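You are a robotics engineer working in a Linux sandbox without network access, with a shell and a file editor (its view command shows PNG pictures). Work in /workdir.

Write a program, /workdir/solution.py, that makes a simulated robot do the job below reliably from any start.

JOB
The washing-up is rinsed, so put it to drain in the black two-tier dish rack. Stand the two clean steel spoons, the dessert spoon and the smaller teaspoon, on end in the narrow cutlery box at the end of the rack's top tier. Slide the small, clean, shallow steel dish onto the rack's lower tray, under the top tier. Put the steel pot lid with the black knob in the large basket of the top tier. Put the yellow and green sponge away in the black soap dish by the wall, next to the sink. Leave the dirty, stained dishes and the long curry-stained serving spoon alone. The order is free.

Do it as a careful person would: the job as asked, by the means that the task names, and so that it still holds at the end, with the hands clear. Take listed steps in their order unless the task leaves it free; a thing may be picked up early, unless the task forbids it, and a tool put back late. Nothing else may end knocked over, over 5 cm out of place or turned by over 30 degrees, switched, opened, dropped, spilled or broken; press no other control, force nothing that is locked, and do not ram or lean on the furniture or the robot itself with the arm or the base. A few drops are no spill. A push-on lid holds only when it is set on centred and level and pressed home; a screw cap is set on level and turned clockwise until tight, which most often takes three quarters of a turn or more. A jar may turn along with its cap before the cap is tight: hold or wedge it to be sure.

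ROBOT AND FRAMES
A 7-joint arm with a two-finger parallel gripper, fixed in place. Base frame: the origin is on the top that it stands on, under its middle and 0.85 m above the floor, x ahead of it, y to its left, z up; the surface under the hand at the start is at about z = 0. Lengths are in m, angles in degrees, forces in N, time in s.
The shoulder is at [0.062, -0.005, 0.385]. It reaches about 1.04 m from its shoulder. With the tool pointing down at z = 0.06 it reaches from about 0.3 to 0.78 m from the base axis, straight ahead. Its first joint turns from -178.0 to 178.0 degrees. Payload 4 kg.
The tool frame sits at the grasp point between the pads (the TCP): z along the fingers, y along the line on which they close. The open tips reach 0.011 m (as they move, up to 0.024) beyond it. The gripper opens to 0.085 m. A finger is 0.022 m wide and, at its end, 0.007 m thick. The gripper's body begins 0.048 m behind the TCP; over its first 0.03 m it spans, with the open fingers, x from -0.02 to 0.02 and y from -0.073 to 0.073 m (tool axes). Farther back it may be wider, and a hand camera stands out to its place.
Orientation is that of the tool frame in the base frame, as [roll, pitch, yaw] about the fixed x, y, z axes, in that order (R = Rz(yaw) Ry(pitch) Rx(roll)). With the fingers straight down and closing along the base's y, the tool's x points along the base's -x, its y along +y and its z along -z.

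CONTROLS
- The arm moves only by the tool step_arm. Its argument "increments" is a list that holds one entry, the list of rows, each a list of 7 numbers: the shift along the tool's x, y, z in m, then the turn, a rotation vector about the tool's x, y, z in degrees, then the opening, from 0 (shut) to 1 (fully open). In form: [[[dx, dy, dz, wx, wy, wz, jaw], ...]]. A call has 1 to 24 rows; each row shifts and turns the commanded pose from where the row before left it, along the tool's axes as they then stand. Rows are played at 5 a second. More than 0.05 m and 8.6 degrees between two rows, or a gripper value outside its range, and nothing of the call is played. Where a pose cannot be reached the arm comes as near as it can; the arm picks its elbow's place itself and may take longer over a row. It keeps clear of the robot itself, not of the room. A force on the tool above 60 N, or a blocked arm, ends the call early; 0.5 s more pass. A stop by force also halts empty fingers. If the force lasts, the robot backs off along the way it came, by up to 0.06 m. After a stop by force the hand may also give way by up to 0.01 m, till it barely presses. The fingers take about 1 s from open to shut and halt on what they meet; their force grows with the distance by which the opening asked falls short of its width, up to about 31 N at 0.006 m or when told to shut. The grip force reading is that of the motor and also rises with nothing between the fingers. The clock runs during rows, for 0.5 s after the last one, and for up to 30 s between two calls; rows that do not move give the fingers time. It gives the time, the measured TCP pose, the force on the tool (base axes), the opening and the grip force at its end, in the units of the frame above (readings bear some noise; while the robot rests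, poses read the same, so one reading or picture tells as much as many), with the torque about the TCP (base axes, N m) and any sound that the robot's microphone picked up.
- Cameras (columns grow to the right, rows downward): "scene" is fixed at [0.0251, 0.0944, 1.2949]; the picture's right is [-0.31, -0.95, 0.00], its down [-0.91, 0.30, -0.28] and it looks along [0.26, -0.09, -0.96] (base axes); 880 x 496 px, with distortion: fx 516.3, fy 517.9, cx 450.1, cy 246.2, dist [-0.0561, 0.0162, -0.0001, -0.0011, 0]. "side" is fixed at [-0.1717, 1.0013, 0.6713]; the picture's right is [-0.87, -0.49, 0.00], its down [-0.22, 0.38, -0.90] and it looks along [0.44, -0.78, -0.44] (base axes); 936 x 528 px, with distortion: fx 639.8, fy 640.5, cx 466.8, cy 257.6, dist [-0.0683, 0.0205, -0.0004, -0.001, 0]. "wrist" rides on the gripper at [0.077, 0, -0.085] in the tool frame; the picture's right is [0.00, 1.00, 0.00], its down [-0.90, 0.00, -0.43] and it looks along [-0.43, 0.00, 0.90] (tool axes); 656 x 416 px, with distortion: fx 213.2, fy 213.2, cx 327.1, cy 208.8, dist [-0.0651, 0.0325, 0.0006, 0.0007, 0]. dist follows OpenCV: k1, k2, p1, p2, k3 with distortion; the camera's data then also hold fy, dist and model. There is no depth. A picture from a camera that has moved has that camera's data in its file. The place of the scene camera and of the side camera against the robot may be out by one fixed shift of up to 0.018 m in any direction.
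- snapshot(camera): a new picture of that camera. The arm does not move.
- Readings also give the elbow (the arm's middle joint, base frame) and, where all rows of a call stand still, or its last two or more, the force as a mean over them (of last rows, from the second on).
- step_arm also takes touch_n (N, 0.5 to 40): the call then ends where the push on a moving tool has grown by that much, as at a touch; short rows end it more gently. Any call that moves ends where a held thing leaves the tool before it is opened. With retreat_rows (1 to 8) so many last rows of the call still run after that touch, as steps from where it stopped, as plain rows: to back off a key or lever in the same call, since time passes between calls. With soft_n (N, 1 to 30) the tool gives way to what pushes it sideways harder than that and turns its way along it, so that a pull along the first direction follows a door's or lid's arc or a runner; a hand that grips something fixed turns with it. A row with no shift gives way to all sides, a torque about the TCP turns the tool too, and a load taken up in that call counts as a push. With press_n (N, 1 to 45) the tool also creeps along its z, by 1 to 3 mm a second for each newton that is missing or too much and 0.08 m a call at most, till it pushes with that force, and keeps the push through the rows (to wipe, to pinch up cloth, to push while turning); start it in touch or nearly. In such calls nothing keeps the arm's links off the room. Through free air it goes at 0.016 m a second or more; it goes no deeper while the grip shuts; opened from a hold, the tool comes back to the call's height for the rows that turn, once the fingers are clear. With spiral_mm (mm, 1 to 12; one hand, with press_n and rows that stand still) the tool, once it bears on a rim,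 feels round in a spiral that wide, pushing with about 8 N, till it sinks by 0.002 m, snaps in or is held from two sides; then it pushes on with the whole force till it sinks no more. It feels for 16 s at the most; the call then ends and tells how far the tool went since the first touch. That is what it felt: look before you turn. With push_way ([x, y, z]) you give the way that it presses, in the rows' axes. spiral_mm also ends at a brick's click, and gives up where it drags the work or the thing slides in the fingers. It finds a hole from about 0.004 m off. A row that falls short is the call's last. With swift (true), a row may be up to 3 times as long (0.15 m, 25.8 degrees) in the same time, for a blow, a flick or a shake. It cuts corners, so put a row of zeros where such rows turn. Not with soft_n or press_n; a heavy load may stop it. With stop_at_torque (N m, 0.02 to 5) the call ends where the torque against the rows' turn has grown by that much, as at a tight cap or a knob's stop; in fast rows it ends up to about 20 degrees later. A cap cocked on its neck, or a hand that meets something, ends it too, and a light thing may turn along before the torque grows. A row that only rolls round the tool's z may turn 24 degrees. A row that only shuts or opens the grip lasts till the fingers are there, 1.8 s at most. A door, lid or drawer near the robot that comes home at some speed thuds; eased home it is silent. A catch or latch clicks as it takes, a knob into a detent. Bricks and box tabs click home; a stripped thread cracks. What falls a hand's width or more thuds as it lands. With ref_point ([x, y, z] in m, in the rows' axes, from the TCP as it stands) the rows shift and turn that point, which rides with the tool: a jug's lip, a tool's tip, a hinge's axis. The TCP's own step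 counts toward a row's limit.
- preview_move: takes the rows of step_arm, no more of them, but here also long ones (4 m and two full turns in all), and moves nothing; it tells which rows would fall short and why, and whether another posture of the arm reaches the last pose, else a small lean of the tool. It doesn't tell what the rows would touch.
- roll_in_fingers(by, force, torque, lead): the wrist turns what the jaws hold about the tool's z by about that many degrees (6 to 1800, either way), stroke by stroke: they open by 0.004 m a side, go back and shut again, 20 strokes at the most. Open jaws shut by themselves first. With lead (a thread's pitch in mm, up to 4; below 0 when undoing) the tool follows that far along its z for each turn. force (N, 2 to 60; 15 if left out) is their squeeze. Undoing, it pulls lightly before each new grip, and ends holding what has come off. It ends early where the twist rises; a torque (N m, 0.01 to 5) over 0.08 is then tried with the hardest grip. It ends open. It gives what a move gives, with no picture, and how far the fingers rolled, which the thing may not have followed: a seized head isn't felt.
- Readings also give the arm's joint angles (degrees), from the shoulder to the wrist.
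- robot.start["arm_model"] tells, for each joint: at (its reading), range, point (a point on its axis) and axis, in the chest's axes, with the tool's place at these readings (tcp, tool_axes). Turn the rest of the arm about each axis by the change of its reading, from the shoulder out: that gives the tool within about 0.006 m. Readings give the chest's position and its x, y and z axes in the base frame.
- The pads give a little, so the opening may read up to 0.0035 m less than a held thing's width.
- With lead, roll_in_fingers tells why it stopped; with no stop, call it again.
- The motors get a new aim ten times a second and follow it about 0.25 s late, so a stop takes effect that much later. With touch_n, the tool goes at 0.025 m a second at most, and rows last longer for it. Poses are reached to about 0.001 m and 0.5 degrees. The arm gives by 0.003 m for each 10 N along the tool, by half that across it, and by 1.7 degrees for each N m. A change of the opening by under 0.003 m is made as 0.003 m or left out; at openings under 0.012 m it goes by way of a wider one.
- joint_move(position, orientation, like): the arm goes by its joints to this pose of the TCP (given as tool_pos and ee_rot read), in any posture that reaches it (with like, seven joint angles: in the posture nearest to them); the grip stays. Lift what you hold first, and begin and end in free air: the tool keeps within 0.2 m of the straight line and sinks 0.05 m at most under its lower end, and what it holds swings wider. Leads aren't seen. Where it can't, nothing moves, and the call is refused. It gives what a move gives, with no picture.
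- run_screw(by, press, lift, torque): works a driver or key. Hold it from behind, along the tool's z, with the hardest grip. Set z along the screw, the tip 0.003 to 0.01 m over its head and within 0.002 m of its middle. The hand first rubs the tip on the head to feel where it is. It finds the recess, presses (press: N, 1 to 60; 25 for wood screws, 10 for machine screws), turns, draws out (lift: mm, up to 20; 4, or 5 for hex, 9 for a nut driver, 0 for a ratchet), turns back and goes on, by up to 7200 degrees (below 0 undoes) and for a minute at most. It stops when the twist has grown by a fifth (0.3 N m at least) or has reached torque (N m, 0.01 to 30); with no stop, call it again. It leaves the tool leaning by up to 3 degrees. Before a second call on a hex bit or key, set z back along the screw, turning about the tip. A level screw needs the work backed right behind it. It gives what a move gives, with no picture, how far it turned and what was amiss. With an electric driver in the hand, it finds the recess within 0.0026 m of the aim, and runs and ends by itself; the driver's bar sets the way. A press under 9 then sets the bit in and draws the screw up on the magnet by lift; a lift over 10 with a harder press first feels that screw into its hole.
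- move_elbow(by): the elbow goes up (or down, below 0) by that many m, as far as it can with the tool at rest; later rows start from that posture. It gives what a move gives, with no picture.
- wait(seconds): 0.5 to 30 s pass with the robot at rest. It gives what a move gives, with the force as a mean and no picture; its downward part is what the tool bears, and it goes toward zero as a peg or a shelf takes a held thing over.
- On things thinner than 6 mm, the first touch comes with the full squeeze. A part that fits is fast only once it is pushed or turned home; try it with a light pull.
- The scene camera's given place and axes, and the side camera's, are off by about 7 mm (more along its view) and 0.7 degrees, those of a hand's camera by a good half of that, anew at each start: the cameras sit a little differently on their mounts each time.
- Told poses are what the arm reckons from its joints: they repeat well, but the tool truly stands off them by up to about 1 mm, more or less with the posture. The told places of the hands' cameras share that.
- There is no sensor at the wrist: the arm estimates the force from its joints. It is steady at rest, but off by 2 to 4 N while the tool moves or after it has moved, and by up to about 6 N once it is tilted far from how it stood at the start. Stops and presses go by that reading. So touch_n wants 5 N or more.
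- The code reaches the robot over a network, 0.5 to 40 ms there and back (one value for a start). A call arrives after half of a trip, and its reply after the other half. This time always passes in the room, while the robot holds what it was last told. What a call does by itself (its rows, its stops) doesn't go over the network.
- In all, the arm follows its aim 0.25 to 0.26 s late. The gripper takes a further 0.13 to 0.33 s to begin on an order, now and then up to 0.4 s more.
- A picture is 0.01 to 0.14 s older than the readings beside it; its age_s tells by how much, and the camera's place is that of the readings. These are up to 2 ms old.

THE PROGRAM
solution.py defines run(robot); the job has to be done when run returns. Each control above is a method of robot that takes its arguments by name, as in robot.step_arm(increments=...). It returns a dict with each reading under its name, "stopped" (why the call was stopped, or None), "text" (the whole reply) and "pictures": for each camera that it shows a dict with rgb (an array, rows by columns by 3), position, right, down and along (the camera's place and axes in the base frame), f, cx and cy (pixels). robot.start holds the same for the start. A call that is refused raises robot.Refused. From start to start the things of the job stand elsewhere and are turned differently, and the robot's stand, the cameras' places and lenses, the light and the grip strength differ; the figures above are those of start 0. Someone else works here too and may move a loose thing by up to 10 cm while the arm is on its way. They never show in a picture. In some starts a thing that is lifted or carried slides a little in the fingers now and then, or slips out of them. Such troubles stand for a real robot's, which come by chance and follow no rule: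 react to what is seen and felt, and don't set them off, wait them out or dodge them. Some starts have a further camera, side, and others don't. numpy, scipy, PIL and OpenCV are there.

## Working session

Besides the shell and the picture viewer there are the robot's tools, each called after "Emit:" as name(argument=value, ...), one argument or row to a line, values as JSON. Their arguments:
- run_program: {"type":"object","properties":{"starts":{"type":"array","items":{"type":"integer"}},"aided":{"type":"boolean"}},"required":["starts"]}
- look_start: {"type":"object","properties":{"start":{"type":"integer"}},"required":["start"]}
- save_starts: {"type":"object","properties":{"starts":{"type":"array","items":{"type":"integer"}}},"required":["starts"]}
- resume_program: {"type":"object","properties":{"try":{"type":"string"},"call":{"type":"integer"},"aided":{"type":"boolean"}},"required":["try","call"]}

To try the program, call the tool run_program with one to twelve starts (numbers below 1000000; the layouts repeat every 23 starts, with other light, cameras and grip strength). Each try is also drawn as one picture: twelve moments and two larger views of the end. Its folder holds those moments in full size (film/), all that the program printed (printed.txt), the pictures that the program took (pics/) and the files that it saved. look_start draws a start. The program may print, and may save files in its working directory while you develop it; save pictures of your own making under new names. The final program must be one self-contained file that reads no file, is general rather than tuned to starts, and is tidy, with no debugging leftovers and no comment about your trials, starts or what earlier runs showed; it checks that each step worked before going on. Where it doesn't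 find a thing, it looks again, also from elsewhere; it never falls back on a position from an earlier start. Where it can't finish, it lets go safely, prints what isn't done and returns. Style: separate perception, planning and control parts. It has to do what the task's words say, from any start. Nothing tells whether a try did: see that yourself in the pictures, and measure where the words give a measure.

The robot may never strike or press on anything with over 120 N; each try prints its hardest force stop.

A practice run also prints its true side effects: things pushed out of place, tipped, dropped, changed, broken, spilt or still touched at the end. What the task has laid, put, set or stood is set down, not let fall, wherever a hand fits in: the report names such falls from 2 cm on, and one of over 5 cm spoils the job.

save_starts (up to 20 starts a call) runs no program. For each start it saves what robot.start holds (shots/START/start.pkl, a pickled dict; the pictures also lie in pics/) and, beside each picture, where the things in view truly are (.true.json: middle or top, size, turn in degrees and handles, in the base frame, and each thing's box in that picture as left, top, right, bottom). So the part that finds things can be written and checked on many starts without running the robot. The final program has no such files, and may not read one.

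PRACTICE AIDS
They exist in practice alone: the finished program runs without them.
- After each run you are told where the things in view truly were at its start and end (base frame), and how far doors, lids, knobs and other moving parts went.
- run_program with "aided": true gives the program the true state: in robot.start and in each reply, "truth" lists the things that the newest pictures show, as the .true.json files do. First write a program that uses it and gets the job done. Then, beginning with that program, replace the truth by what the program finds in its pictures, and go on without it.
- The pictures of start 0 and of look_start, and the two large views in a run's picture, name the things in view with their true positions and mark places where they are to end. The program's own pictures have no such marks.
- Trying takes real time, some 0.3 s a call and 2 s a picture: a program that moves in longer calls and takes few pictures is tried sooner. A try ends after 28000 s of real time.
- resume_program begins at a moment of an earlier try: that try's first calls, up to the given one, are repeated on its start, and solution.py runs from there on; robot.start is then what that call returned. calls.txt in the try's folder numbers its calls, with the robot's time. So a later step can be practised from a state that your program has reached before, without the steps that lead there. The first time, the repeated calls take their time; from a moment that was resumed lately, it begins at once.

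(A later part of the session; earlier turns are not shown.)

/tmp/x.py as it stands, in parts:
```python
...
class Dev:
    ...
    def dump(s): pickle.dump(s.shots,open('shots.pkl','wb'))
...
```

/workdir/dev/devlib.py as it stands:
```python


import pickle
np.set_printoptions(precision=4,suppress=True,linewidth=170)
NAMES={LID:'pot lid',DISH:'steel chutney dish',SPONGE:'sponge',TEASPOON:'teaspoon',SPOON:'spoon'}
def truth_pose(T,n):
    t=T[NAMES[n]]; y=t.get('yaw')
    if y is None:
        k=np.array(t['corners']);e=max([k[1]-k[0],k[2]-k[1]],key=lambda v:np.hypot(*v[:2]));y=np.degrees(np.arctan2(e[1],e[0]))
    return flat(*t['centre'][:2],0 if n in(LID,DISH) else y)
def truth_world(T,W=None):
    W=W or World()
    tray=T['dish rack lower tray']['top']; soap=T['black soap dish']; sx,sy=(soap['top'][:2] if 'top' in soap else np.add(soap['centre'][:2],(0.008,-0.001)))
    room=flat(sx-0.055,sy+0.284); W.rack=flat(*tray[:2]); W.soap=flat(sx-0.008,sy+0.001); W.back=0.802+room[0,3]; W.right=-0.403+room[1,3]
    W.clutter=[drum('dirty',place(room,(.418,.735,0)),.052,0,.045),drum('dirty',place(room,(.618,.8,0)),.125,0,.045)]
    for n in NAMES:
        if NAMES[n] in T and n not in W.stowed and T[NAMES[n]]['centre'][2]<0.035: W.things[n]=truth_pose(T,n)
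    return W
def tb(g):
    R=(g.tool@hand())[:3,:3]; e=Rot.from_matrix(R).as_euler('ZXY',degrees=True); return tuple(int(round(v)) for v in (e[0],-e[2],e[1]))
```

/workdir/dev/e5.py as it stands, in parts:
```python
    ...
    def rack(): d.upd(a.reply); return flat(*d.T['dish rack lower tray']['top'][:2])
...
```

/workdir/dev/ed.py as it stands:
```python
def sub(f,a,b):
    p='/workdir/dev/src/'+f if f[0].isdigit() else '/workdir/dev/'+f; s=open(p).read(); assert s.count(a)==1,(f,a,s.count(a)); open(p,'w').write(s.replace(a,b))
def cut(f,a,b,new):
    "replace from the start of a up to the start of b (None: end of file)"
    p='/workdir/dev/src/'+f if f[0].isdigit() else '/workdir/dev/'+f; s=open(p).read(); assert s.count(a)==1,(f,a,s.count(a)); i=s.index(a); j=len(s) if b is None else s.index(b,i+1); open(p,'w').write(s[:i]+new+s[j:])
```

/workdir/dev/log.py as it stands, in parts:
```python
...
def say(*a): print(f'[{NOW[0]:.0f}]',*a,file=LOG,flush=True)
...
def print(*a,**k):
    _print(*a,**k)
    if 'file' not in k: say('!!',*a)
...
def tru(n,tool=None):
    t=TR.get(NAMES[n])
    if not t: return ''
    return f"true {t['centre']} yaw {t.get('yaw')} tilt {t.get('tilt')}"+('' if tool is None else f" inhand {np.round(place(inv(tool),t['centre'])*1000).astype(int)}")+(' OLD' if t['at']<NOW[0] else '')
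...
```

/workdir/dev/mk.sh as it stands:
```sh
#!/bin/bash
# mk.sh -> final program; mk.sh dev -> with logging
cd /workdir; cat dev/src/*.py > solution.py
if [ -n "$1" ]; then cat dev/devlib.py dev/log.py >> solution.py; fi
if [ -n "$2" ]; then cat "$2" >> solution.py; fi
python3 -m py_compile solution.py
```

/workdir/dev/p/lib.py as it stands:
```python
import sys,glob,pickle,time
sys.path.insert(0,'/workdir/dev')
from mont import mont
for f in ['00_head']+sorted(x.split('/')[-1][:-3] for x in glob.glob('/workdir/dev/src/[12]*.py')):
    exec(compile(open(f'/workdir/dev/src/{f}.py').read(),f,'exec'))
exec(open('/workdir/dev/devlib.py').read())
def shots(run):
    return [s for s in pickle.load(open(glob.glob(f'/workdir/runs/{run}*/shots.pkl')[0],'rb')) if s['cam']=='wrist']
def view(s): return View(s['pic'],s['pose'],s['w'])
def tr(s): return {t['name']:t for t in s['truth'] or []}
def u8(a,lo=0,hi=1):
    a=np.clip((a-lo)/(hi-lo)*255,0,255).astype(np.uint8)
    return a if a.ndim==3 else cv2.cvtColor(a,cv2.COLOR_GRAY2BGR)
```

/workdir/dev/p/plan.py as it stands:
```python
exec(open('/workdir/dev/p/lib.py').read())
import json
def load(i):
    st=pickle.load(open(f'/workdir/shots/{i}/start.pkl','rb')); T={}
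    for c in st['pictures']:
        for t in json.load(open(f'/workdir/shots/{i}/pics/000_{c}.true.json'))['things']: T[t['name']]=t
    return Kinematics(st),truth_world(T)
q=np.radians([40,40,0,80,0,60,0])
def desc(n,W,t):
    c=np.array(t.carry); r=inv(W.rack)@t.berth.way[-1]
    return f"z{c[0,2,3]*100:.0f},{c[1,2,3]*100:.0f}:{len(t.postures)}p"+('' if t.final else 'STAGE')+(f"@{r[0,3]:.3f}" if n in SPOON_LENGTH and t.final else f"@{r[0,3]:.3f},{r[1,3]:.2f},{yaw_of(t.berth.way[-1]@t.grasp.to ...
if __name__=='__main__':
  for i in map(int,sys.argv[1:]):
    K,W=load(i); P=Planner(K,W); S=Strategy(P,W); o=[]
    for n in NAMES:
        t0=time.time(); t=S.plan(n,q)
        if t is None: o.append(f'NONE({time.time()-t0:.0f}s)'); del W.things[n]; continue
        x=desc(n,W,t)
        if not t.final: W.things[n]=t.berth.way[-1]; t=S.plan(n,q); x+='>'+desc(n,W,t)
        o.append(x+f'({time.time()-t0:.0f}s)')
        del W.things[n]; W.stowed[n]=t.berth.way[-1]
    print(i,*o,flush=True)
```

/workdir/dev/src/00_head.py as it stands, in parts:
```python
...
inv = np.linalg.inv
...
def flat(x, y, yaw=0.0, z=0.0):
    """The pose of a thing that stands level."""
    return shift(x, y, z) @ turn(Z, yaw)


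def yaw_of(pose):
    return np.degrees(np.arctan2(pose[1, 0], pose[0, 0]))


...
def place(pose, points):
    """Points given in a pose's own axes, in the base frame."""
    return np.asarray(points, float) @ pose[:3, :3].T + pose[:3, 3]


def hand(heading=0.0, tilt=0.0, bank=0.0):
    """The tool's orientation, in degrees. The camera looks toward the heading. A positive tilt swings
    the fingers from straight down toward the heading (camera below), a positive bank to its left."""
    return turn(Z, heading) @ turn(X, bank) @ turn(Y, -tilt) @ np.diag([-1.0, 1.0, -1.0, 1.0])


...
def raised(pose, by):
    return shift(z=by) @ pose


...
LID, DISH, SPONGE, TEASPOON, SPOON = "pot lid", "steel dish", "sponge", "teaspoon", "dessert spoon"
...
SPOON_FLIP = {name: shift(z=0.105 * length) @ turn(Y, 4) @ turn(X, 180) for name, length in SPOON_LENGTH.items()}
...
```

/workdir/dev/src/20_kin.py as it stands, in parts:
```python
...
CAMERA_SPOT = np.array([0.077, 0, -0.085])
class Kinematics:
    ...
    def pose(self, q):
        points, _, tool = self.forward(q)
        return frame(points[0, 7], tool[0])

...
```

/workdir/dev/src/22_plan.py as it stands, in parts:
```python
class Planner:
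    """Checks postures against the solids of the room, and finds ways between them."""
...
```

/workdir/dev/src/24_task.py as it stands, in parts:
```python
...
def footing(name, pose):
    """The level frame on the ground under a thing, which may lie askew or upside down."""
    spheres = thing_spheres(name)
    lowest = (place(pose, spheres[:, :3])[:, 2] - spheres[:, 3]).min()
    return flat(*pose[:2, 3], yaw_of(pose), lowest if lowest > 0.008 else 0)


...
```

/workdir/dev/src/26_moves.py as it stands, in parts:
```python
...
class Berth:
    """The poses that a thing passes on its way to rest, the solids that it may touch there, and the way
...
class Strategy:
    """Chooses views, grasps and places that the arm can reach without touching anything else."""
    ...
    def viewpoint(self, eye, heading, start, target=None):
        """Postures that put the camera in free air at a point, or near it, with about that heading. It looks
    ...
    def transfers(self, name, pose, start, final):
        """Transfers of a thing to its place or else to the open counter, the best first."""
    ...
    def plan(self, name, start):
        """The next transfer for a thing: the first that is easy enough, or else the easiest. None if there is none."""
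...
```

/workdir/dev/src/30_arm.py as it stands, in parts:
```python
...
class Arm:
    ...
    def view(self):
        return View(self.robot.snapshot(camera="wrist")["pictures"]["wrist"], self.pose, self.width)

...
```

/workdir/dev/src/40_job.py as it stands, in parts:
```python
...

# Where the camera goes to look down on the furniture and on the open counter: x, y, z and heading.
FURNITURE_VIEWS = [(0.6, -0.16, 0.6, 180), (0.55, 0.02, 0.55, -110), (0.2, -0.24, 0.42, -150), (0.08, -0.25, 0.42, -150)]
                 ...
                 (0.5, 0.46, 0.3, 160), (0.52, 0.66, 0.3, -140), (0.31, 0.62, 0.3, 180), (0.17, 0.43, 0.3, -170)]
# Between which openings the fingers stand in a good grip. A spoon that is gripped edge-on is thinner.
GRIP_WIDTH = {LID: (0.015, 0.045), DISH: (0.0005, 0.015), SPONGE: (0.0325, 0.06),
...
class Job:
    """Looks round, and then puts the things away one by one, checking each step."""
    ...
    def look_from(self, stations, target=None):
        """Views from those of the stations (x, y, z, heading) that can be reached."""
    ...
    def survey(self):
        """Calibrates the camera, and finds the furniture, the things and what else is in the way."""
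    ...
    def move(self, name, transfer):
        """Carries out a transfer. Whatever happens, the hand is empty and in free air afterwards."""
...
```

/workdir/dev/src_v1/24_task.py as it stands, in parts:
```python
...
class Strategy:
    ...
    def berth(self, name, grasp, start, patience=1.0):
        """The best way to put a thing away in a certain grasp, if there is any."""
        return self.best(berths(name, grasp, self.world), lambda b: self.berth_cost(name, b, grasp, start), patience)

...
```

```bash
cd /workdir; python3 dev/rep.py 032 | grep -v "backed out" | cut -c1-150; grep -A9 "PLAN teaspoon" runs/032_start21/log.txt | cut -c1-200 | tail -32; grep -B12 -A6 "in its way" runs/032_start51/log.txt | cut -c1-200
```

```text
== 032_start21 [695] end cpu 113 pics 87
   [493] stop: row 19: LEFT  [0.4588, 0.1301, 0.4386] [0.6, 0.0, 1.6] w 0.0
   [547] find teaspoon 8 #63 NOT FOUND lik [] true [0.33, -0.029, 0.009] yaw 59.0 tilt 20
   [600] find teaspoon 8 #71 NOT FOUND lik [] true [0.33, -0.029, 0.009] yaw 59.0 tilt 20
   [636] find teaspoon 8 #79 NOT FOUND lik [] true [0.33, -0.029, 0.009] yaw 59.0 tilt 20
   [689] find teaspoon 8 #87 NOT FOUND lik [] true [0.33, -0.029, 0.009] yaw 59.0 tilt 20
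   [695] !! Not done: the teaspoon, because it was not found.
   placed: pot lid T1.03 t0; steel dish T0.76 t0; sponge T1.02 tNone; dessert spoon T1.0 t107; stages 2
== 032_start51 [637] end cpu 103 pics 70
   [105] !! pot lid: the fingers met something above it.
   [435] stop: row 10: LEFT  [0.4276, 0.2305, 0.2063] [1.4, 1.6, -1.0] w 0.0
   [564] !! teaspoon: something is in its way.
   placed: pot lid T0.89 t0; steel dish T0.64 t0; sponge T0.97 tNone; dessert spoon T1.01 t108; teaspoon T0.7 t72; stages 2
== 032_start52 [558] end cpu 92 pics 58
   [356] stop: row 5: LEFT  [0.2857, 0.1918, 0.0874] [1.3, -1.0, 0.3] w 0.0
   placed: pot lid T0.93 t0; steel dish T0.78 t0; sponge T0.83 tNone; dessert spoon T0.69 t113; teaspoon T0.72 t109; stages 3
== 032_start53 [498] end cpu 77 pics 53
   [316] find teaspoon 3 #37 NOT FOUND lik [0.8] true [0.461, 0.497, 0.007] yaw 174.0 tilt 0
   placed: pot lid T0.93 t0; steel dish T0.72 t0; sponge T0.99 tNone; dessert spoon T1.02 t107; teaspoon T0.63 t108; stages 2
== 032_start54 [660] end cpu 115 pics 72
   [355] stop: row 5: LEFT  [0.4941, 0.3591, 0.132] [-1.4, -0.8, 1.3] w 0.0
   [427] stop: row 13: LEFT  [0.4536, 0.1538, 0.3579] [2.6, 1.3, -0.6] w 0.0
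   [562] stop: row 1: LEFT  [0.4004, 0.3866, 0.0966] [-1.4, -0.4, -0.4] w 0.0
   [564] !! teaspoon: it is badly gripped.
   placed: pot lid T0.98 t0; steel dish T0.68 t0; sponge T0.9 tNone; dessert spoon T1.04 t108; teaspoon T0.64 t108; stages 1
== 032_start55 [377] end cpu 55 pics 43
   placed: pot lid T1.01 t0; steel dish T0.73 t0; sponge T0.95 tNone; dessert spoon T0.79 t111; teaspoon T0.89 t107; stages 0
== 032_start56 [622] end cpu 130 pics 63
   [421] stop: row 5: LEFT  [0.4784, 0.5563, 0.0938] [0.2, -1.1, 0.3] w 0.0
   [476] stop: row 24: LEFT  [0.3798, 0.4836, 0.0789] [0.2, -0.2, 0.4] w 0.0
   placed: pot lid T0.94 t0; steel dish T0.72 t0; sponge T0.97 tNone; dessert spoon T1.06 t109; teaspoon T0.7 t110; stages 4
== 032_start57 [1072] end cpu 293 pics 101
   [325] stop: row 5: LEFT  [0.2792, 0.265, 0.0941] [-0.1, -0.2, 0.8] w 0.0
   [428] find teaspoon 3 #42 NOT FOUND lik [0.82] true [0.405, 0.5, 0.007] yaw -37.0 tilt 0
   [532] lies_at teaspoon #49 False 0.14 true [0.409, 0.56, 0.007] yaw -44.0 tilt 5
   [532] !! teaspoon: it is not seen where it should be.
   [604] stop: row 18: LEFT  [0.4201, 0.4079, 0.0738] [2.1, -0.4, 0.3] w 0.0
   [669] stop: row 7: LEFT  [0.3994, 0.4254, 0.0839] [0.5, 0.2, -0.2] w 0.0
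   [713] stop: row 16: LEFT  [0.4244, 0.1091, 0.4476] [1.2, 3.9, -2.7] w 0.0
   [797] stop: row 1: LEFT  [0.4037, 0.1766, 0.093] [2.2, -0.6, 0.0] w 0.0
   [932] stop: row 5: LEFT  [0.3985, 0.3894, 0.0968] [0.7, 0.1, 0.2] w 0.0
   placed: pot lid T1.03 t0; steel dish T0.7 t0; sponge T0.93 tNone; dessert spoon T1.05 t108; teaspoon T0.55 t74; stages 8
== 032_start58 [564] end cpu 114 pics 58
   [367] stop: row 2: LEFT  [0.3301, 0.4205, 0.0835] [-0.7, -0.2, 0.2] w 0.0
   placed: pot lid T0.95 t0; steel dish T0.76 t0; sponge T0.92 tNone; dessert spoon T0.85 t110; teaspoon T0.77 t110; stages 3
== 032_start59 [671] end cpu 173 pics 72
   [379] stop: row 14: LEFT  [0.4996, 0.1161, 0.4178] [1.2, 1.6, 2.9] w 0.0
   [400] find dessert spoon 3 #43 [0.597 0.09 ] 179 up 0.0,1.0 lik [1.06] err [-0. 3.8] 0.6 tilt 14
   [416] find dessert spoon 3 #46 [0.597 0.09 ] 178 up 0.0,1.0 lik [1.12] err [-0.3 3.6] 0.3 tilt 14
   [416] PLAN dessert spoon DRAG (0, 120, -42) head 120 -> 120 berth [0.542 0.173] 19 p [ 29. 62. 0. 82. 57. 53. -132.] cpu 148
   [440] dragged dessert spoon want [0.5418 0.1732] true [0.542, 0.169, 0.009] yaw -179.0 tilt 4
   placed: pot lid T0.99 t0; steel dish T0.74 t0; sponge T0.96 tNone; dessert spoon T1.01 t108; teaspoon T0.76 t109; stages 3
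[382] PLAN teaspoon STAGE (-0.1, 180, 0) head -174 -> -90 berth [0.4  0.44] 19 p [ 56.  64.  -0.  58.   0.  58. -49.] cpu 93
[420]   lies_at teaspoon #44 True 0.62 true [0.435, 0.537, 0.007] yaw 6.0 tilt 0
[425]    stop: stopped in row 8: the force on the tool changed by as much as was aske  [0.421, 0.5353, 0.0241] [0.0, -1.0, 1.8] w 0.022
[425]   lies_at teaspoon #45 True 0.84 true [0.435, 0.537, 0.007] yaw 6.0 tilt 0
[429]   lifted teaspoon w 0.0072 true [0.434, 0.537, 0.077] yaw 6.0 tilt 1 inhand [13  0 17] nominal [14  0 24]
[432]   above teaspoon w 0.0072 true [0.401, 0.439, 0.067] yaw 90.0 tilt 1 inhand [13  0 17]
[438]    stop: stopped in row 11: the force on the tool changed by as much as was ask  [0.4014, 0.4261, 0.0243] [0.4, -1.0, 1.8] w 0.0072
[438]   release at [0.4013 0.4262 0.0253] F [0.5, -0.2, 0.1] w 0.0072
[442]   down teaspoon true [0.401, 0.439, 0.007] yaw 90.0 tilt 5
[460]   find teaspoon 3 #49 [0.402 0.439] 90 up 0.0,1.0 lik [0.93] err [1.  0.2] -0.2 tilt 5
[460] PLAN teaspoon final (-0.32, 180, -30) head -90 -> -90 berth [-0.096  0.209] 8 p [ 53.  51.  27. 115. -96.  44. 140.] cpu 97
[473]   lies_at teaspoon #49 True 0.68 true [0.401, 0.439, 0.007] yaw 90.0 tilt 5
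[480]    stop: stopped in row 9: the force on the tool changed by as much as was aske  [0.4022, 0.3847, 0.0289] [0.3, -1.5, 4.5] w 0.0
[481]   pressed [(5, [0.401, 0.439]), (107, [0.573, 0.085])] -> [(0, [0.401, 0.439]), (107, [0.573, 0.085])]
[485]    stop: stopped in row 8: the force on the tool changed by as much as was aske  [0.4013, 0.3849, 0.0265] [0.2, -2.1, 2.9] w 0.022
[485]   lies_at teaspoon #51 True 0.66 true [0.401, 0.439, 0.007] yaw 90.0 tilt 0
[489]   lifted teaspoon w 0.0088 true [0.402, 0.438, 0.076] yaw 90.0 tilt 0 inhand [37  0 45] nominal [34  0 50]
[493]    stop: stopped in row 19: the held thing left the tool; the commanded pose is  [0.4588, 0.1301, 0.4386] [0.6, 0.0, 1.6] w 0.0
[495]   backed out [0.4588 0.1302 0.4385] true [0.33, -0.029, 0.009] yaw 59.0 tilt 20
[495] !! Trouble with the teaspoon: it is not in the hand.
[500]   release at [0.4004 0.4257 0.025 ] F [0.0, 0.7, 0.7] w 0.0071
[504]   down teaspoon true [0.4, 0.441, 0.008] yaw 90.0 tilt 176
[522]   find teaspoon 3 #62 [0.4   0.441] 90 up 0.0,-1.0 lik [1.1] err [-0.2 -0.3] -0.1 tilt 176
[522] PLAN teaspoon final (-0.32, 180, -30) head -90 -> -90 berth [-0.096  0.221] 9 p [ 58.  53.  35. 115. -98.  50. 139.] cpu 96
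[536]   lies_at teaspoon #62 True 0.61 true [0.4, 0.441, 0.008] yaw 90.0 tilt 176
[541]    stop: stopped in row 7: the force on the tool changed by as much as was aske  [0.3998, 0.3854, 0.0262] [1.2, 1.4, 2.8] w 0.0224
[541]   lies_at teaspoon #63 True 0.7 true [0.4, 0.441, 0.008] yaw 90.0 tilt 176
[545]   lifted teaspoon w 0.0088 true [0.399, 0.441, 0.078] yaw 90.0 tilt 176 inhand [38  0 43] nominal [42  0 38]
[550]   above teaspoon w 0.0088 true [0.498, 0.064, 0.37] yaw -91.0 tilt 77 inhand [38  0 44]
[552]    stop: stopped in row 2: the force on the tool changed by as much as was aske  [0.4976, 0.092, 0.3854] [0.8, -1.8, 1.5] w 0.0088
[561]    stop: stopped in row 3: the force on the tool changed by as much as was aske  [0.4013, 0.39, 0.032] [0.3, 1.2, 1.6] w 0.0088
[564]   backed out [0.3998 0.3854 0.0969] true [0.402, 0.44, 0.008] yaw 90.0 tilt 176
[564] !! Trouble with the teaspoon: something is in its way.
[589]   find teaspoon 3 #67 [0.401 0.44 ] 90 up 0.0,-1.0 lik [1.09] err [-0.9  0. ] -0.1 tilt 176
[589] PLAN teaspoon final (-0.32, 180, -20) head -90 -> -90 berth [-0.096  0.221] 11 p [ 52.  48.  19. 108. -71.  31. 113.] cpu 102
[603]   lies_at teaspoon #67 True 0.63 true [0.402, 0.44, 0.008] yaw 90.0 tilt 176
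[608]    stop: stopped in row 8: the force on the tool changed by as much as was aske  [0.4013, 0.388, 0.026] [0.8, -0.2, 1.2] w 0.0224
[608]   lies_at teaspoon #68 True 0.69 true [0.402, 0.44, 0.008] yaw 90.0 tilt 176
[612]   lifted teaspoon w 0.0088 true [0.4, 0.44, 0.078] yaw 90.0 tilt 176 inhand [42  0 35] nominal [44  0 29]
```

```bash
cd /workdir/dev/p; cat show.py; python3 show.py 3 0.66 032_start21:55,56,57,63,64,65
```

```text
exec(open('/workdir/dev/p/lib.py').read())
# show.py cols scale run:idx ...
ims=[];lab=[];C={}
for a in sys.argv[3:]:
    r,i=a.split(':'); C.setdefault(r,None)
    if C[r] is None: C[r]=shots(r)
    for k in i.split(','):
        s=C[r][int(k)]; ims.append((255*(s['pic']['rgb'][...,::-1]/255.)**0.75).astype(np.uint8)); lab.append(f"{r[4:]} #{k} {s['tag']}")
mont(ims,'/workdir/dev/m1.png',int(sys.argv[1]),float(sys.argv[2]),lab)
```

View /workdir/dev/m1.png

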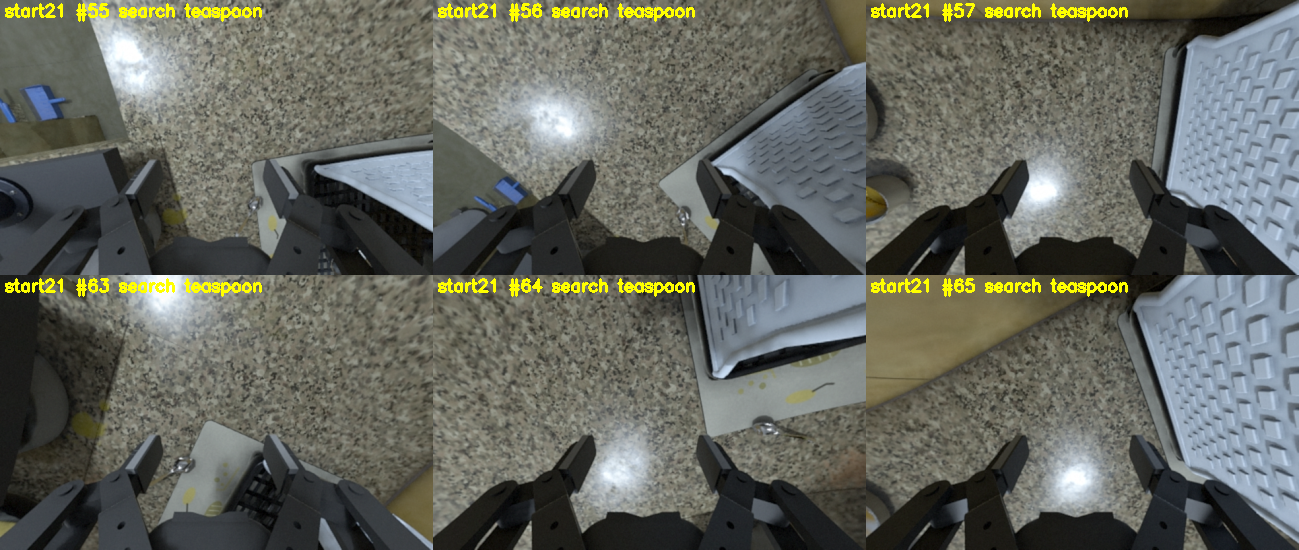

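```bash
cd /workdir/dev; python3 - <<'E'
import json
for c in ('scene','side','wrist'):
    try:
        for t in json.load(open(f'/workdir/shots/0/pics/000_{c}.true.json'))['things']:
            if 'mat' in t['name'] or t['name']=='dish rack': print(c,t)
    except Exception as e: print(e)
E
cd p; export OMP_NUM_THREADS=1 OPENBLAS_NUM_THREADS=1; cat > st1.py <<'E'
exec(open('/workdir/dev/p/plan.py').read().split("if __name__")[0])
for i in (11,17,18,12):
    K,W=load(i); P=Planner(K,W); S=Strategy(P,W); W.things={}
    print(i,W.rack[:2,3])
    for st in [(0.3,0.06,0.33,180),(0.3,-0.1,0.33,180),(0.3,-0.25,0.33,180),(0.33,0.06,0.36,-150),(0.33,-0.1,0.36,-150),(0.33,-0.25,0.36,-150),(0.33,0,0.3,-90),(0.33,-.15,0.3,-90),(0.33,-.1,0.3,90)]:
        p=S.viewpoint(np.array(st[:3]),st[3],q)
        if p is None: print('  ',st,None); continue
        T=K.pose(p[0]); print('  ',st,place(T,CAMERA_SPOT).round(2),round(yaw_of(T@hand())),T[:3,2].round(2),len(p))
E
python3 st1.py
```

```text
11 [ 0.531 -0.188]
   (0.3, 0.06, 0.33, 180) [0.3  0.06 0.33] -180 [-0.09  0.   -1.  ] 8
   (0.3, -0.1, 0.33, 180) [ 0.3  -0.1   0.33] 180 [-0.09 -0.   -1.  ] 19
   (0.3, -0.25, 0.33, 180) [ 0.3  -0.25  0.33] 180 [ 0.21 -0.   -0.98] 19
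   (0.33, 0.06, 0.36, -150) [0.33 0.06 0.36] -150 [-0.08 -0.04 -1.  ] 7
   (0.33, -0.1, 0.36, -150) [ 0.33 -0.1   0.36] -150 [ 0.18  0.1  -0.98] 19
   (0.33, -0.25, 0.36, -150) [ 0.33 -0.25  0.36] -150 [ 0.18  0.1  -0.98] 19
   (0.33, 0, 0.3, -90) [0.33 0.   0.3 ] -150 [-0.08 -0.04 -1.  ] 11
   (0.33, -0.15, 0.3, -90) [ 0.33 -0.15  0.3 ] -150 [ 0.18  0.1  -0.98] 19
   (0.33, -0.1, 0.3, 90) [ 0.33 -0.1   0.3 ] 150 [-0.08  0.04 -1.  ] 19
17 [ 0.648 -0.138]
   (0.3, 0.06, 0.33, 180) [0.3  0.06 0.33] -180 [-0.09  0.   -1.  ] 8
   (0.3, -0.1, 0.33, 180) [ 0.3  -0.1   0.33] 180 [-0.09 -0.   -1.  ] 19
   (0.3, -0.25, 0.33, 180) [ 0.3  -0.25  0.33] 180 [ 0.21 -0.   -0.98] 19
   (0.33, 0.06, 0.36, -150) [0.33 0.06 0.36] -150 [-0.08 -0.04 -1.  ] 8
   (0.33, -0.1, 0.36, -150) [ 0.33 -0.1   0.36] -150 [ 0.18  0.1  -0.98] 19
   (0.33, -0.25, 0.36, -150) [ 0.33 -0.25  0.36] -175 [ 0.21  0.02 -0.98] 19
   (0.33, 0, 0.3, -90) [0.33 0.   0.3 ] -90 [ 0.    0.21 -0.98] 13
   (0.33, -0.15, 0.3, -90) [ 0.33 -0.15  0.3 ] -90 [ 0.    0.21 -0.98] 10
   (0.33, -0.1, 0.3, 90) [ 0.33 -0.1   0.3 ] 90 [ 0.   -0.21 -0.98] 19
18 [ 0.546 -0.138]
   (0.3, 0.06, 0.33, 180) [0.3  0.06 0.33] -180 [-0.09  0.   -1.  ] 8
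   (0.3, -0.1, 0.33, 180) [ 0.3  -0.1   0.33] 180 [-0.09 -0.   -1.  ] 19
   (0.3, -0.25, 0.33, 180) [ 0.3  -0.25  0.33] 180 [ 0.21 -0.   -0.98] 19
   (0.33, 0.06, 0.36, -150) [0.33 0.06 0.36] -150 [-0.08 -0.04 -1.  ] 7
   (0.33, -0.1, 0.36, -150) [ 0.33 -0.1   0.36] -150 [ 0.18  0.1  -0.98] 19
   (0.33, -0.25, 0.36, -150) [ 0.33 -0.25  0.36] -175 [ 0.21  0.02 -0.98] 19
   (0.33, 0, 0.3, -90) [0.33 0.   0.3 ] -115 [-0.04 -0.08 -1.  ] 18
   (0.33, -0.15, 0.3, -90) [ 0.33 -0.15  0.3 ] -115 [-0.04 -0.08 -1.  ] 17
   (0.33, -0.1, 0.3, 90) [ 0.33 -0.1   0.3 ] 115 [-0.04  0.08 -1.  ] 18
12 [ 0.579 -0.188]
   (0.3, 0.06, 0.33, 180) [0.3  0.06 0.33] -180 [-0.09  0.   -1.  ] 8
   (0.3, -0.1, 0.33, 180) [ 0.3  -0.1   0.33] 180 [-0.09 -0.   -1.  ] 19
   (0.3, -0.25, 0.33, 180) [ 0.3  -0.25  0.33] 180 [ 0.21 -0.   -0.98] 19
   (0.33, 0.06, 0.36, -150) [0.33 0.06 0.36] -150 [-0.08 -0.04 -1.  ] 8
   (0.33, -0.1, 0.36, -150) [ 0.33 -0.1   0.36] -150 [ 0.18  0.1  -0.98] 19
   (0.33, -0.25, 0.36, -150) [ 0.33 -0.25  0.36] -150 [ 0.18  0.1  -0.98] 19
   (0.33, 0, 0.3, -90) [0.33 0.   0.3 ] -90 [ 0.   -0.09 -1.  ] 18
   (0.33, -0.15, 0.3, -90) [ 0.33 -0.15  0.3 ] -90 [-0.   -0.09 -1.  ] 14
   (0.33, -0.1, 0.3, 90) [ 0.33 -0.1   0.3 ] 90 [-0.    0.09 -1.  ] 19
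```

```bash
cd /workdir/dev; python3 - <<'E'
from ed import *
sub('40_job.py','''# Between which openings''','''MAT_VIEWS = [(0.3, 0.08, 0.33, 180), (0.33, -0.04, 0.33, -150), (0.3, -0.16, 0.33, 180), (0.33, -0.27, 0.33, -160)]
# Between which openings''')
sub('40_job.py','look down on the furniture and on the open counter: x, y, z and heading.','look down on the furniture, the open counter and the rack\'s mat: x, y, z and heading.')
E
cat > t_mat.py <<'E'

def true_pose(n):
    t=TR[NAMES[n]]; p=flat(*t['centre'][:2],t['yaw'])
    return p@SPOON_FLIP[n] if t['tilt']>90 else p
_stages=stages
def run(robot):
    J=Job(robot); W=J.world; rng=np.random.default_rng(int(robot.start['pictures']['wrist']['rgb'].sum()))
    try:
        J.survey()
        for k in range(6):
            n=(TEASPOON,SPOON)[k%2]
            for attempt in range(4):
                W.things[n]=true_pose(n); pose=W.things[n]; lying=inv(footing(n,pose))@pose
                def strip(name,pose):
                    r=[W.rack@flat(rng.uniform(-.28,-.19),rng.uniform(-.1,.29),rng.uniform(0,360),.003)@lying for _ in range(40)]
                    return [Berth([raised(x,.06),x],("counter",),.035*Z,.1*i) for i,x in enumerate(r)]
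                globals()['stages']=strip
                t=next(J.strategy.transfers(n,pose,J.arm.joints,False),None)
                if t is None: say('no transfer',n,tru(n)); break
                say('to strip',n,t.grasp.kind,(inv(W.rack)@t.berth.way[-1])[:2,3],len(t.postures))
                try: J.strategy.misses.clear(); J.confirm=lambda *a:None; J.move(n,t); break
                except Trouble as e: say('!!',e); J.arm.view()
            TAG[0]='strip '+n; J.look_from(MAT_VIEWS)
            last=true_pose(n); TAG[0]='close '+n; say('lies',n,tru(n),len(SHOTS))
            heading = np.degrees(np.arctan2(-last[1, 3], -last[0, 3]))
            eyes = place(flat(*last[:2, 3], yaw_of(last)), [(0, 0.085, 0.2), (0.03, 0, 0.21), (0, -0.085, 0.2)])
            try: J.look_from([(*eye, heading) for eye in eyes], last[:3, 3])
            except Trouble as e: say('!!',e)
    finally:
        say('end'); pickle.dump(SHOTS,open('shots.pkl','wb'))
E
./mk.sh dev dev/t_mat.py
```

```text
(no output)
```

Emit:
run_program(
  starts=[60,63,57],
  aided=true,
)

```text
start 60: the program ran to its end; ended at 525 s after 214 calls; force stops 0; side effects: none; picture: runs/033_start60/film.png
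truly, at the start (base frame, m): spoon middle [0.434, 0.286, 0.009], turned -81.0 degrees; dish rack cutlery box top [0.603, -0.011, 0.179], turned 180.0 degrees; teaspoon middle [0.504, 0.449, 0.007], turned 172.0 degrees; steel chutney dish middle [0.323, 0.453, 0.015], turned -110.0 degrees; dish rack lower tray top [0.603, -0.188, 0.033], turned 180.0 degrees; pot lid middle [0.631, 0.237, 0.028], turned 77.0 degrees; dish rack top basket top [0.603, -0.236, 0.179], turned 180.0 degrees; sponge middle [0.748, 0.526, 0.016]; black soap dish top [0.055, -0.334, 0.004], turned 180.0 degrees; sink wall socket switch middle [0.276, -0.44, 0.31], turned to -7.0 degrees (shut -7.0, open 7.0); dish rack middle [0.603, -0.188, 0.138], turned 180.0 degrees
truly, at the end (base frame, m): spoon middle [0.368, 0.058, 0.011], turned -102.0 degrees; dish rack cutlery box top [0.603, -0.011, 0.179], turned 180.0 degrees; teaspoon middle [0.369, -0.134, 0.011], turned 73.0 degrees; steel chutney dish middle [0.323, 0.453, 0.015], turned -110.0 degrees; dish rack lower tray top [0.603, -0.188, 0.033], turned 180.0 degrees; pot lid middle [0.631, 0.237, 0.028], turned 77.0 degrees; dish rack top basket top [0.603, -0.236, 0.179], turned 180.0 degrees; sponge middle [0.748, 0.526, 0.016]; black soap dish top [0.055, -0.334, 0.004], turned 180.0 degrees; drying mat middle [0.549, -0.183, 0.002], turned 180.0 degrees; dish rack middle [0.603, -0.188, 0.138], turned 180.0 degrees
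truly, parts that move: sink wall socket switch turns from -7 (shut) to 7 (open) degrees: -7 at the start, -7 to -7 on the way, -7 at the end; left tap handle turns from 0 (shut) to 90 (open) degrees: 0 at the start, 0 to 0 on the way, 0 at the end

start 63: the program ran to its end; ended at 519 s after 207 calls; force stops 0; side effects: none; picture: runs/033_start63/film.png
truly, at the start (base frame, m): spoon middle [0.366, 0.323, 0.009], turned -159.0 degrees; dish rack cutlery box top [0.648, 0.038, 0.179], turned 180.0 degrees; teaspoon middle [0.48, 0.515, 0.007], turned -176.0 degrees; steel chutney dish middle [0.185, 0.572, 0.015], turned 162.0 degrees; dish rack lower tray top [0.648, -0.138, 0.033], turned 180.0 degrees; pot lid middle [0.688, 0.276, 0.028], turned -6.0 degrees; sponge middle [0.566, 0.605, 0.016]; black soap dish top [0.055, -0.284, 0.004], turned 180.0 degrees; dish rack middle [0.648, -0.138, 0.138], turned 180.0 degrees; sink wall socket switch middle [0.276, -0.39, 0.31], turned to -7.0 degrees (shut -7.0, open 7.0)
truly, at the end (base frame, m): spoon middle [0.394, 0.117, 0.009], turned 83.0 degrees; teaspoon middle [0.416, -0.146, 0.011], turned 115.0 degrees; steel chutney dish middle [0.185, 0.572, 0.015], turned 162.0 degrees; dish rack lower tray top [0.648, -0.138, 0.033], turned 180.0 degrees; pot lid middle [0.688, 0.276, 0.028], turned -6.0 degrees; dish rack top basket top [0.648, -0.186, 0.179], turned 180.0 degrees; sponge middle [0.566, 0.605, 0.016]; black soap dish top [0.055, -0.284, 0.004], turned 180.0 degrees; drying mat middle [0.594, -0.133, 0.002], turned 180.0 degrees; dish rack middle [0.648, -0.138, 0.138], turned 180.0 degrees
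truly, parts that move: sink wall socket switch turns from -7 (shut) to 7 (open) degrees: -7 at the start, -7 to -7 on the way, -7 at the end; left tap handle turns from 0 (shut) to 90 (open) degrees: 0 at the start, 0 to 0 on the way, 0 at the end; tap spout turns from 0 (shut) to -75 (open) degrees: 0 at the start, 0 to 0 on the way, 0 at the end

start 57: the program ran to its end; ended at 697 s after 279 calls; force stops 0; side effects: none; picture: runs/033_start57/film.png
truly, at the start (base frame, m): spoon middle [0.285, 0.246, 0.009], turned -78.0 degrees; dish rack cutlery box top [0.531, -0.011, 0.179], turned 180.0 degrees; teaspoon middle [0.405, 0.5, 0.007], turned -37.0 degrees; steel chutney dish middle [0.214, 0.454, 0.015], turned -31.0 degrees; dish rack lower tray top [0.531, -0.188, 0.033], turned 180.0 degrees; pot lid middle [0.511, 0.287, 0.028], turned 178.0 degrees; dish rack top basket top [0.531, -0.236, 0.179], turned 180.0 degrees; sponge middle [0.576, 0.51, 0.016]; black soap dish top [0.005, -0.334, 0.004], turned 180.0 degrees
truly, at the end (base frame, m): spoon middle [0.264, 0.058, 0.009], turned -123.0 degrees; dish rack cutlery box top [0.531, -0.011, 0.179], turned -180.0 degrees; teaspoon middle [0.279, -0.204, 0.009], turned -113.0 degrees; steel chutney dish middle [0.214, 0.454, 0.015], turned -31.0 degrees; dish rack lower tray top [0.531, -0.188, 0.033], turned -180.0 degrees; pot lid middle [0.511, 0.287, 0.028], turned 178.0 degrees; dish rack top basket top [0.531, -0.236, 0.179], turned -180.0 degrees; sponge middle [0.576, 0.51, 0.016]; black soap dish top [0.005, -0.334, 0.004], turned 180.0 degrees
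truly, parts that move: sink wall socket switch turns from -7 (shut) to 7 (open) degrees: -7 at the start, -7 to -7 on the way, -7 at the end; left tap handle turns from 0 (shut) to 90 (open) degrees: 0 at the start, 0 to 0 on the way, 0 at the end
```

```bash
cd /workdir; for s in 60 63 57; do echo == $s; grep -E "to strip|lies |!!|no transfer|lifted|release|left the" runs/033_start$s/log.txt | cut -c1-140 | sed -E 's/ +/ /g; s/inhand.*//; s/ F \[.*//' | grep -vE "release|lifted"; done
```

```text
== 60
[59] to strip teaspoon (-0.1, 0, 0) [-0.243 -0.0829] 17
[133] lies teaspoon true [0.361, -0.272, 0.009] yaw 34.0 tilt 18 16
[152] to strip dessert spoon (-0.1, 180, 0) [-0.211 0.1412] 5
[208] lies dessert spoon true [0.39, -0.047, 0.012] yaw -85.0 tilt 0 23
[241] to strip teaspoon (0.05, 0, 0) [-0.2601 -0.0804] 15
[288] lies teaspoon true [0.342, -0.267, 0.009] yaw 46.0 tilt 18 30
[310] to strip dessert spoon (-0.1, 0, 15) [-0.2346 0.2494] 8
[358] lies dessert spoon true [0.368, 0.061, 0.011] yaw -96.0 tilt 1 37
[383] to strip teaspoon (0.05, 180, 0) [-0.2324 0.0544] 4
[429] lies teaspoon true [0.369, -0.134, 0.011] yaw 73.0 tilt 18 44
[452] to strip dessert spoon (-0.1, 180, 0) [-0.2331 0.2464] 6
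[500] lies dessert spoon true [0.368, 0.058, 0.011] yaw -102.0 tilt 4 50
== 63
[58] to strip teaspoon (-0.1, 180, 0) [-0.2187 0.0548] 12
[139] lies teaspoon true [0.43, -0.083, 0.011] yaw 116.0 tilt 0 16
[159] to strip dessert spoon (-0.1, 0, 0) [-0.2551 0.2848] 19
[204] lies dessert spoon true [0.392, 0.148, 0.009] yaw -154.0 tilt 0 23
[218] to strip teaspoon (-0.1, 180, 0) [-0.2442 0.0548] 8
[269] lies teaspoon true [0.403, -0.083, 0.011] yaw 87.0 tilt 0 30
[295] to strip dessert spoon (-0.1, 0, 0) [-0.2467 0.251 ] 15
[353] lies dessert spoon true [0.4, 0.113, 0.009] yaw 51.0 tilt 4 37
[372] to strip teaspoon (-0.1, 0, 0) [-0.2308 -0.0092] 14
[421] lies teaspoon true [0.416, -0.146, 0.011] yaw 115.0 tilt 5 44
[437] to strip dessert spoon (-0.1, 180, 0) [-0.2517 0.2543] 8
[495] lies dessert spoon true [0.394, 0.117, 0.009] yaw 83.0 tilt 4 51
== 57
[57] to strip teaspoon (-0.1, 180, 15) [-0.2519 -0.0654] 10
[102] stop: stopped in row 5: the held thing left the tool; the commanded pose is [0.3973, 0.5051, 0.0843] [0.6, -0.7, 2.2] w 0.0
[103] !! it is not in the hand
[103] to strip teaspoon (-0.1, 180, 15) [-0.2609 0.0275] 16
[152] lies teaspoon true [0.263, -0.154, 0.009] yaw -72.0 tilt 5 17
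[175] to strip dessert spoon (-0.1, 0, -15) [-0.2316 0.284 ] 3
[204] !! it is not in the hand
[204] to strip dessert spoon (-0.1, 180, -15) [-0.2286 0.2858] 4
[261] lies dessert spoon true [0.303, 0.099, 0.011] yaw -77.0 tilt 17 24
[293] to strip teaspoon (0.05, 0, -15) [-0.212 -0.0132] 5
[351] lies teaspoon true [0.318, -0.201, 0.011] yaw -108.0 tilt 5 31
[363] to strip dessert spoon (-0.1, 0, 15) [-0.2322 0.286 ] 8
[398] stop: stopped in row 15: the held thing left the tool; the commanded pose is [0.2982, 0.1222, 0.0961] [0.7, 0.7, -0.1] w 0.0
[400] !! it is badly gripped
[400] to strip dessert spoon (-0.1, 0, 30) [-0.2269 0.2626] 12
[419] stop: stopped in row 1: the held thing left the tool; the commanded pose is [0.2973, 0.1025, 0.0672] [2.0, -0.3, -1.4] w 0.0
[422] !! it is not in the hand
[422] to strip dessert spoon (-0.3, 0, 0) [-0.2349 0.283 ] 6
[443] stop: stopped in row 5: the held thing left the tool; the commanded pose is [0.3369, 0.1895, 0.0868] [0.9, 0.9, 1.2] w 0.0
[445] !! it is not in the hand
[445] to strip dessert spoon (-0.1, 180, -15) [-0.2255 0.2545] 6
[500] lies dessert spoon true [0.299, 0.067, 0.011] yaw -88.0 tilt 17 40
[531] to strip teaspoon (-0.1, 180, 15) [-0.2526 -0.017 ] 14
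[591] lies teaspoon true [0.279, -0.204, 0.009] yaw -113.0 tilt 3 47
[603] to strip dessert spoon (-0.1, 180, -15) [-0.2683 0.2474] 7
[662] lies dessert spoon true [0.264, 0.058, 0.009] yaw -123.0 tilt 17 53
```

```bash
cd /workdir/dev/p; python3 show.py 4 0.52 033_start60:41,42,44,45,46,24,47,48 033_start63:13,14,16,17 033_start57:28,29,31,32; python3 - <<'E'
import pickle
for s in pickle.load(open('/workdir/runs/033_start60/shots.pkl','rb')):
    m=[t for t in s['truth'] if 'mat' in t['name']]
    if m: print(m[0]); break
E
```

```text
{'name': 'drying mat', 'centre': [0.549, -0.183, 0.002], 'size': [0.396, 0.5, 0.004], 'yaw': 180.0, 'tilt': 0, 'foot_top_z': [0.0, 0.004]}
```

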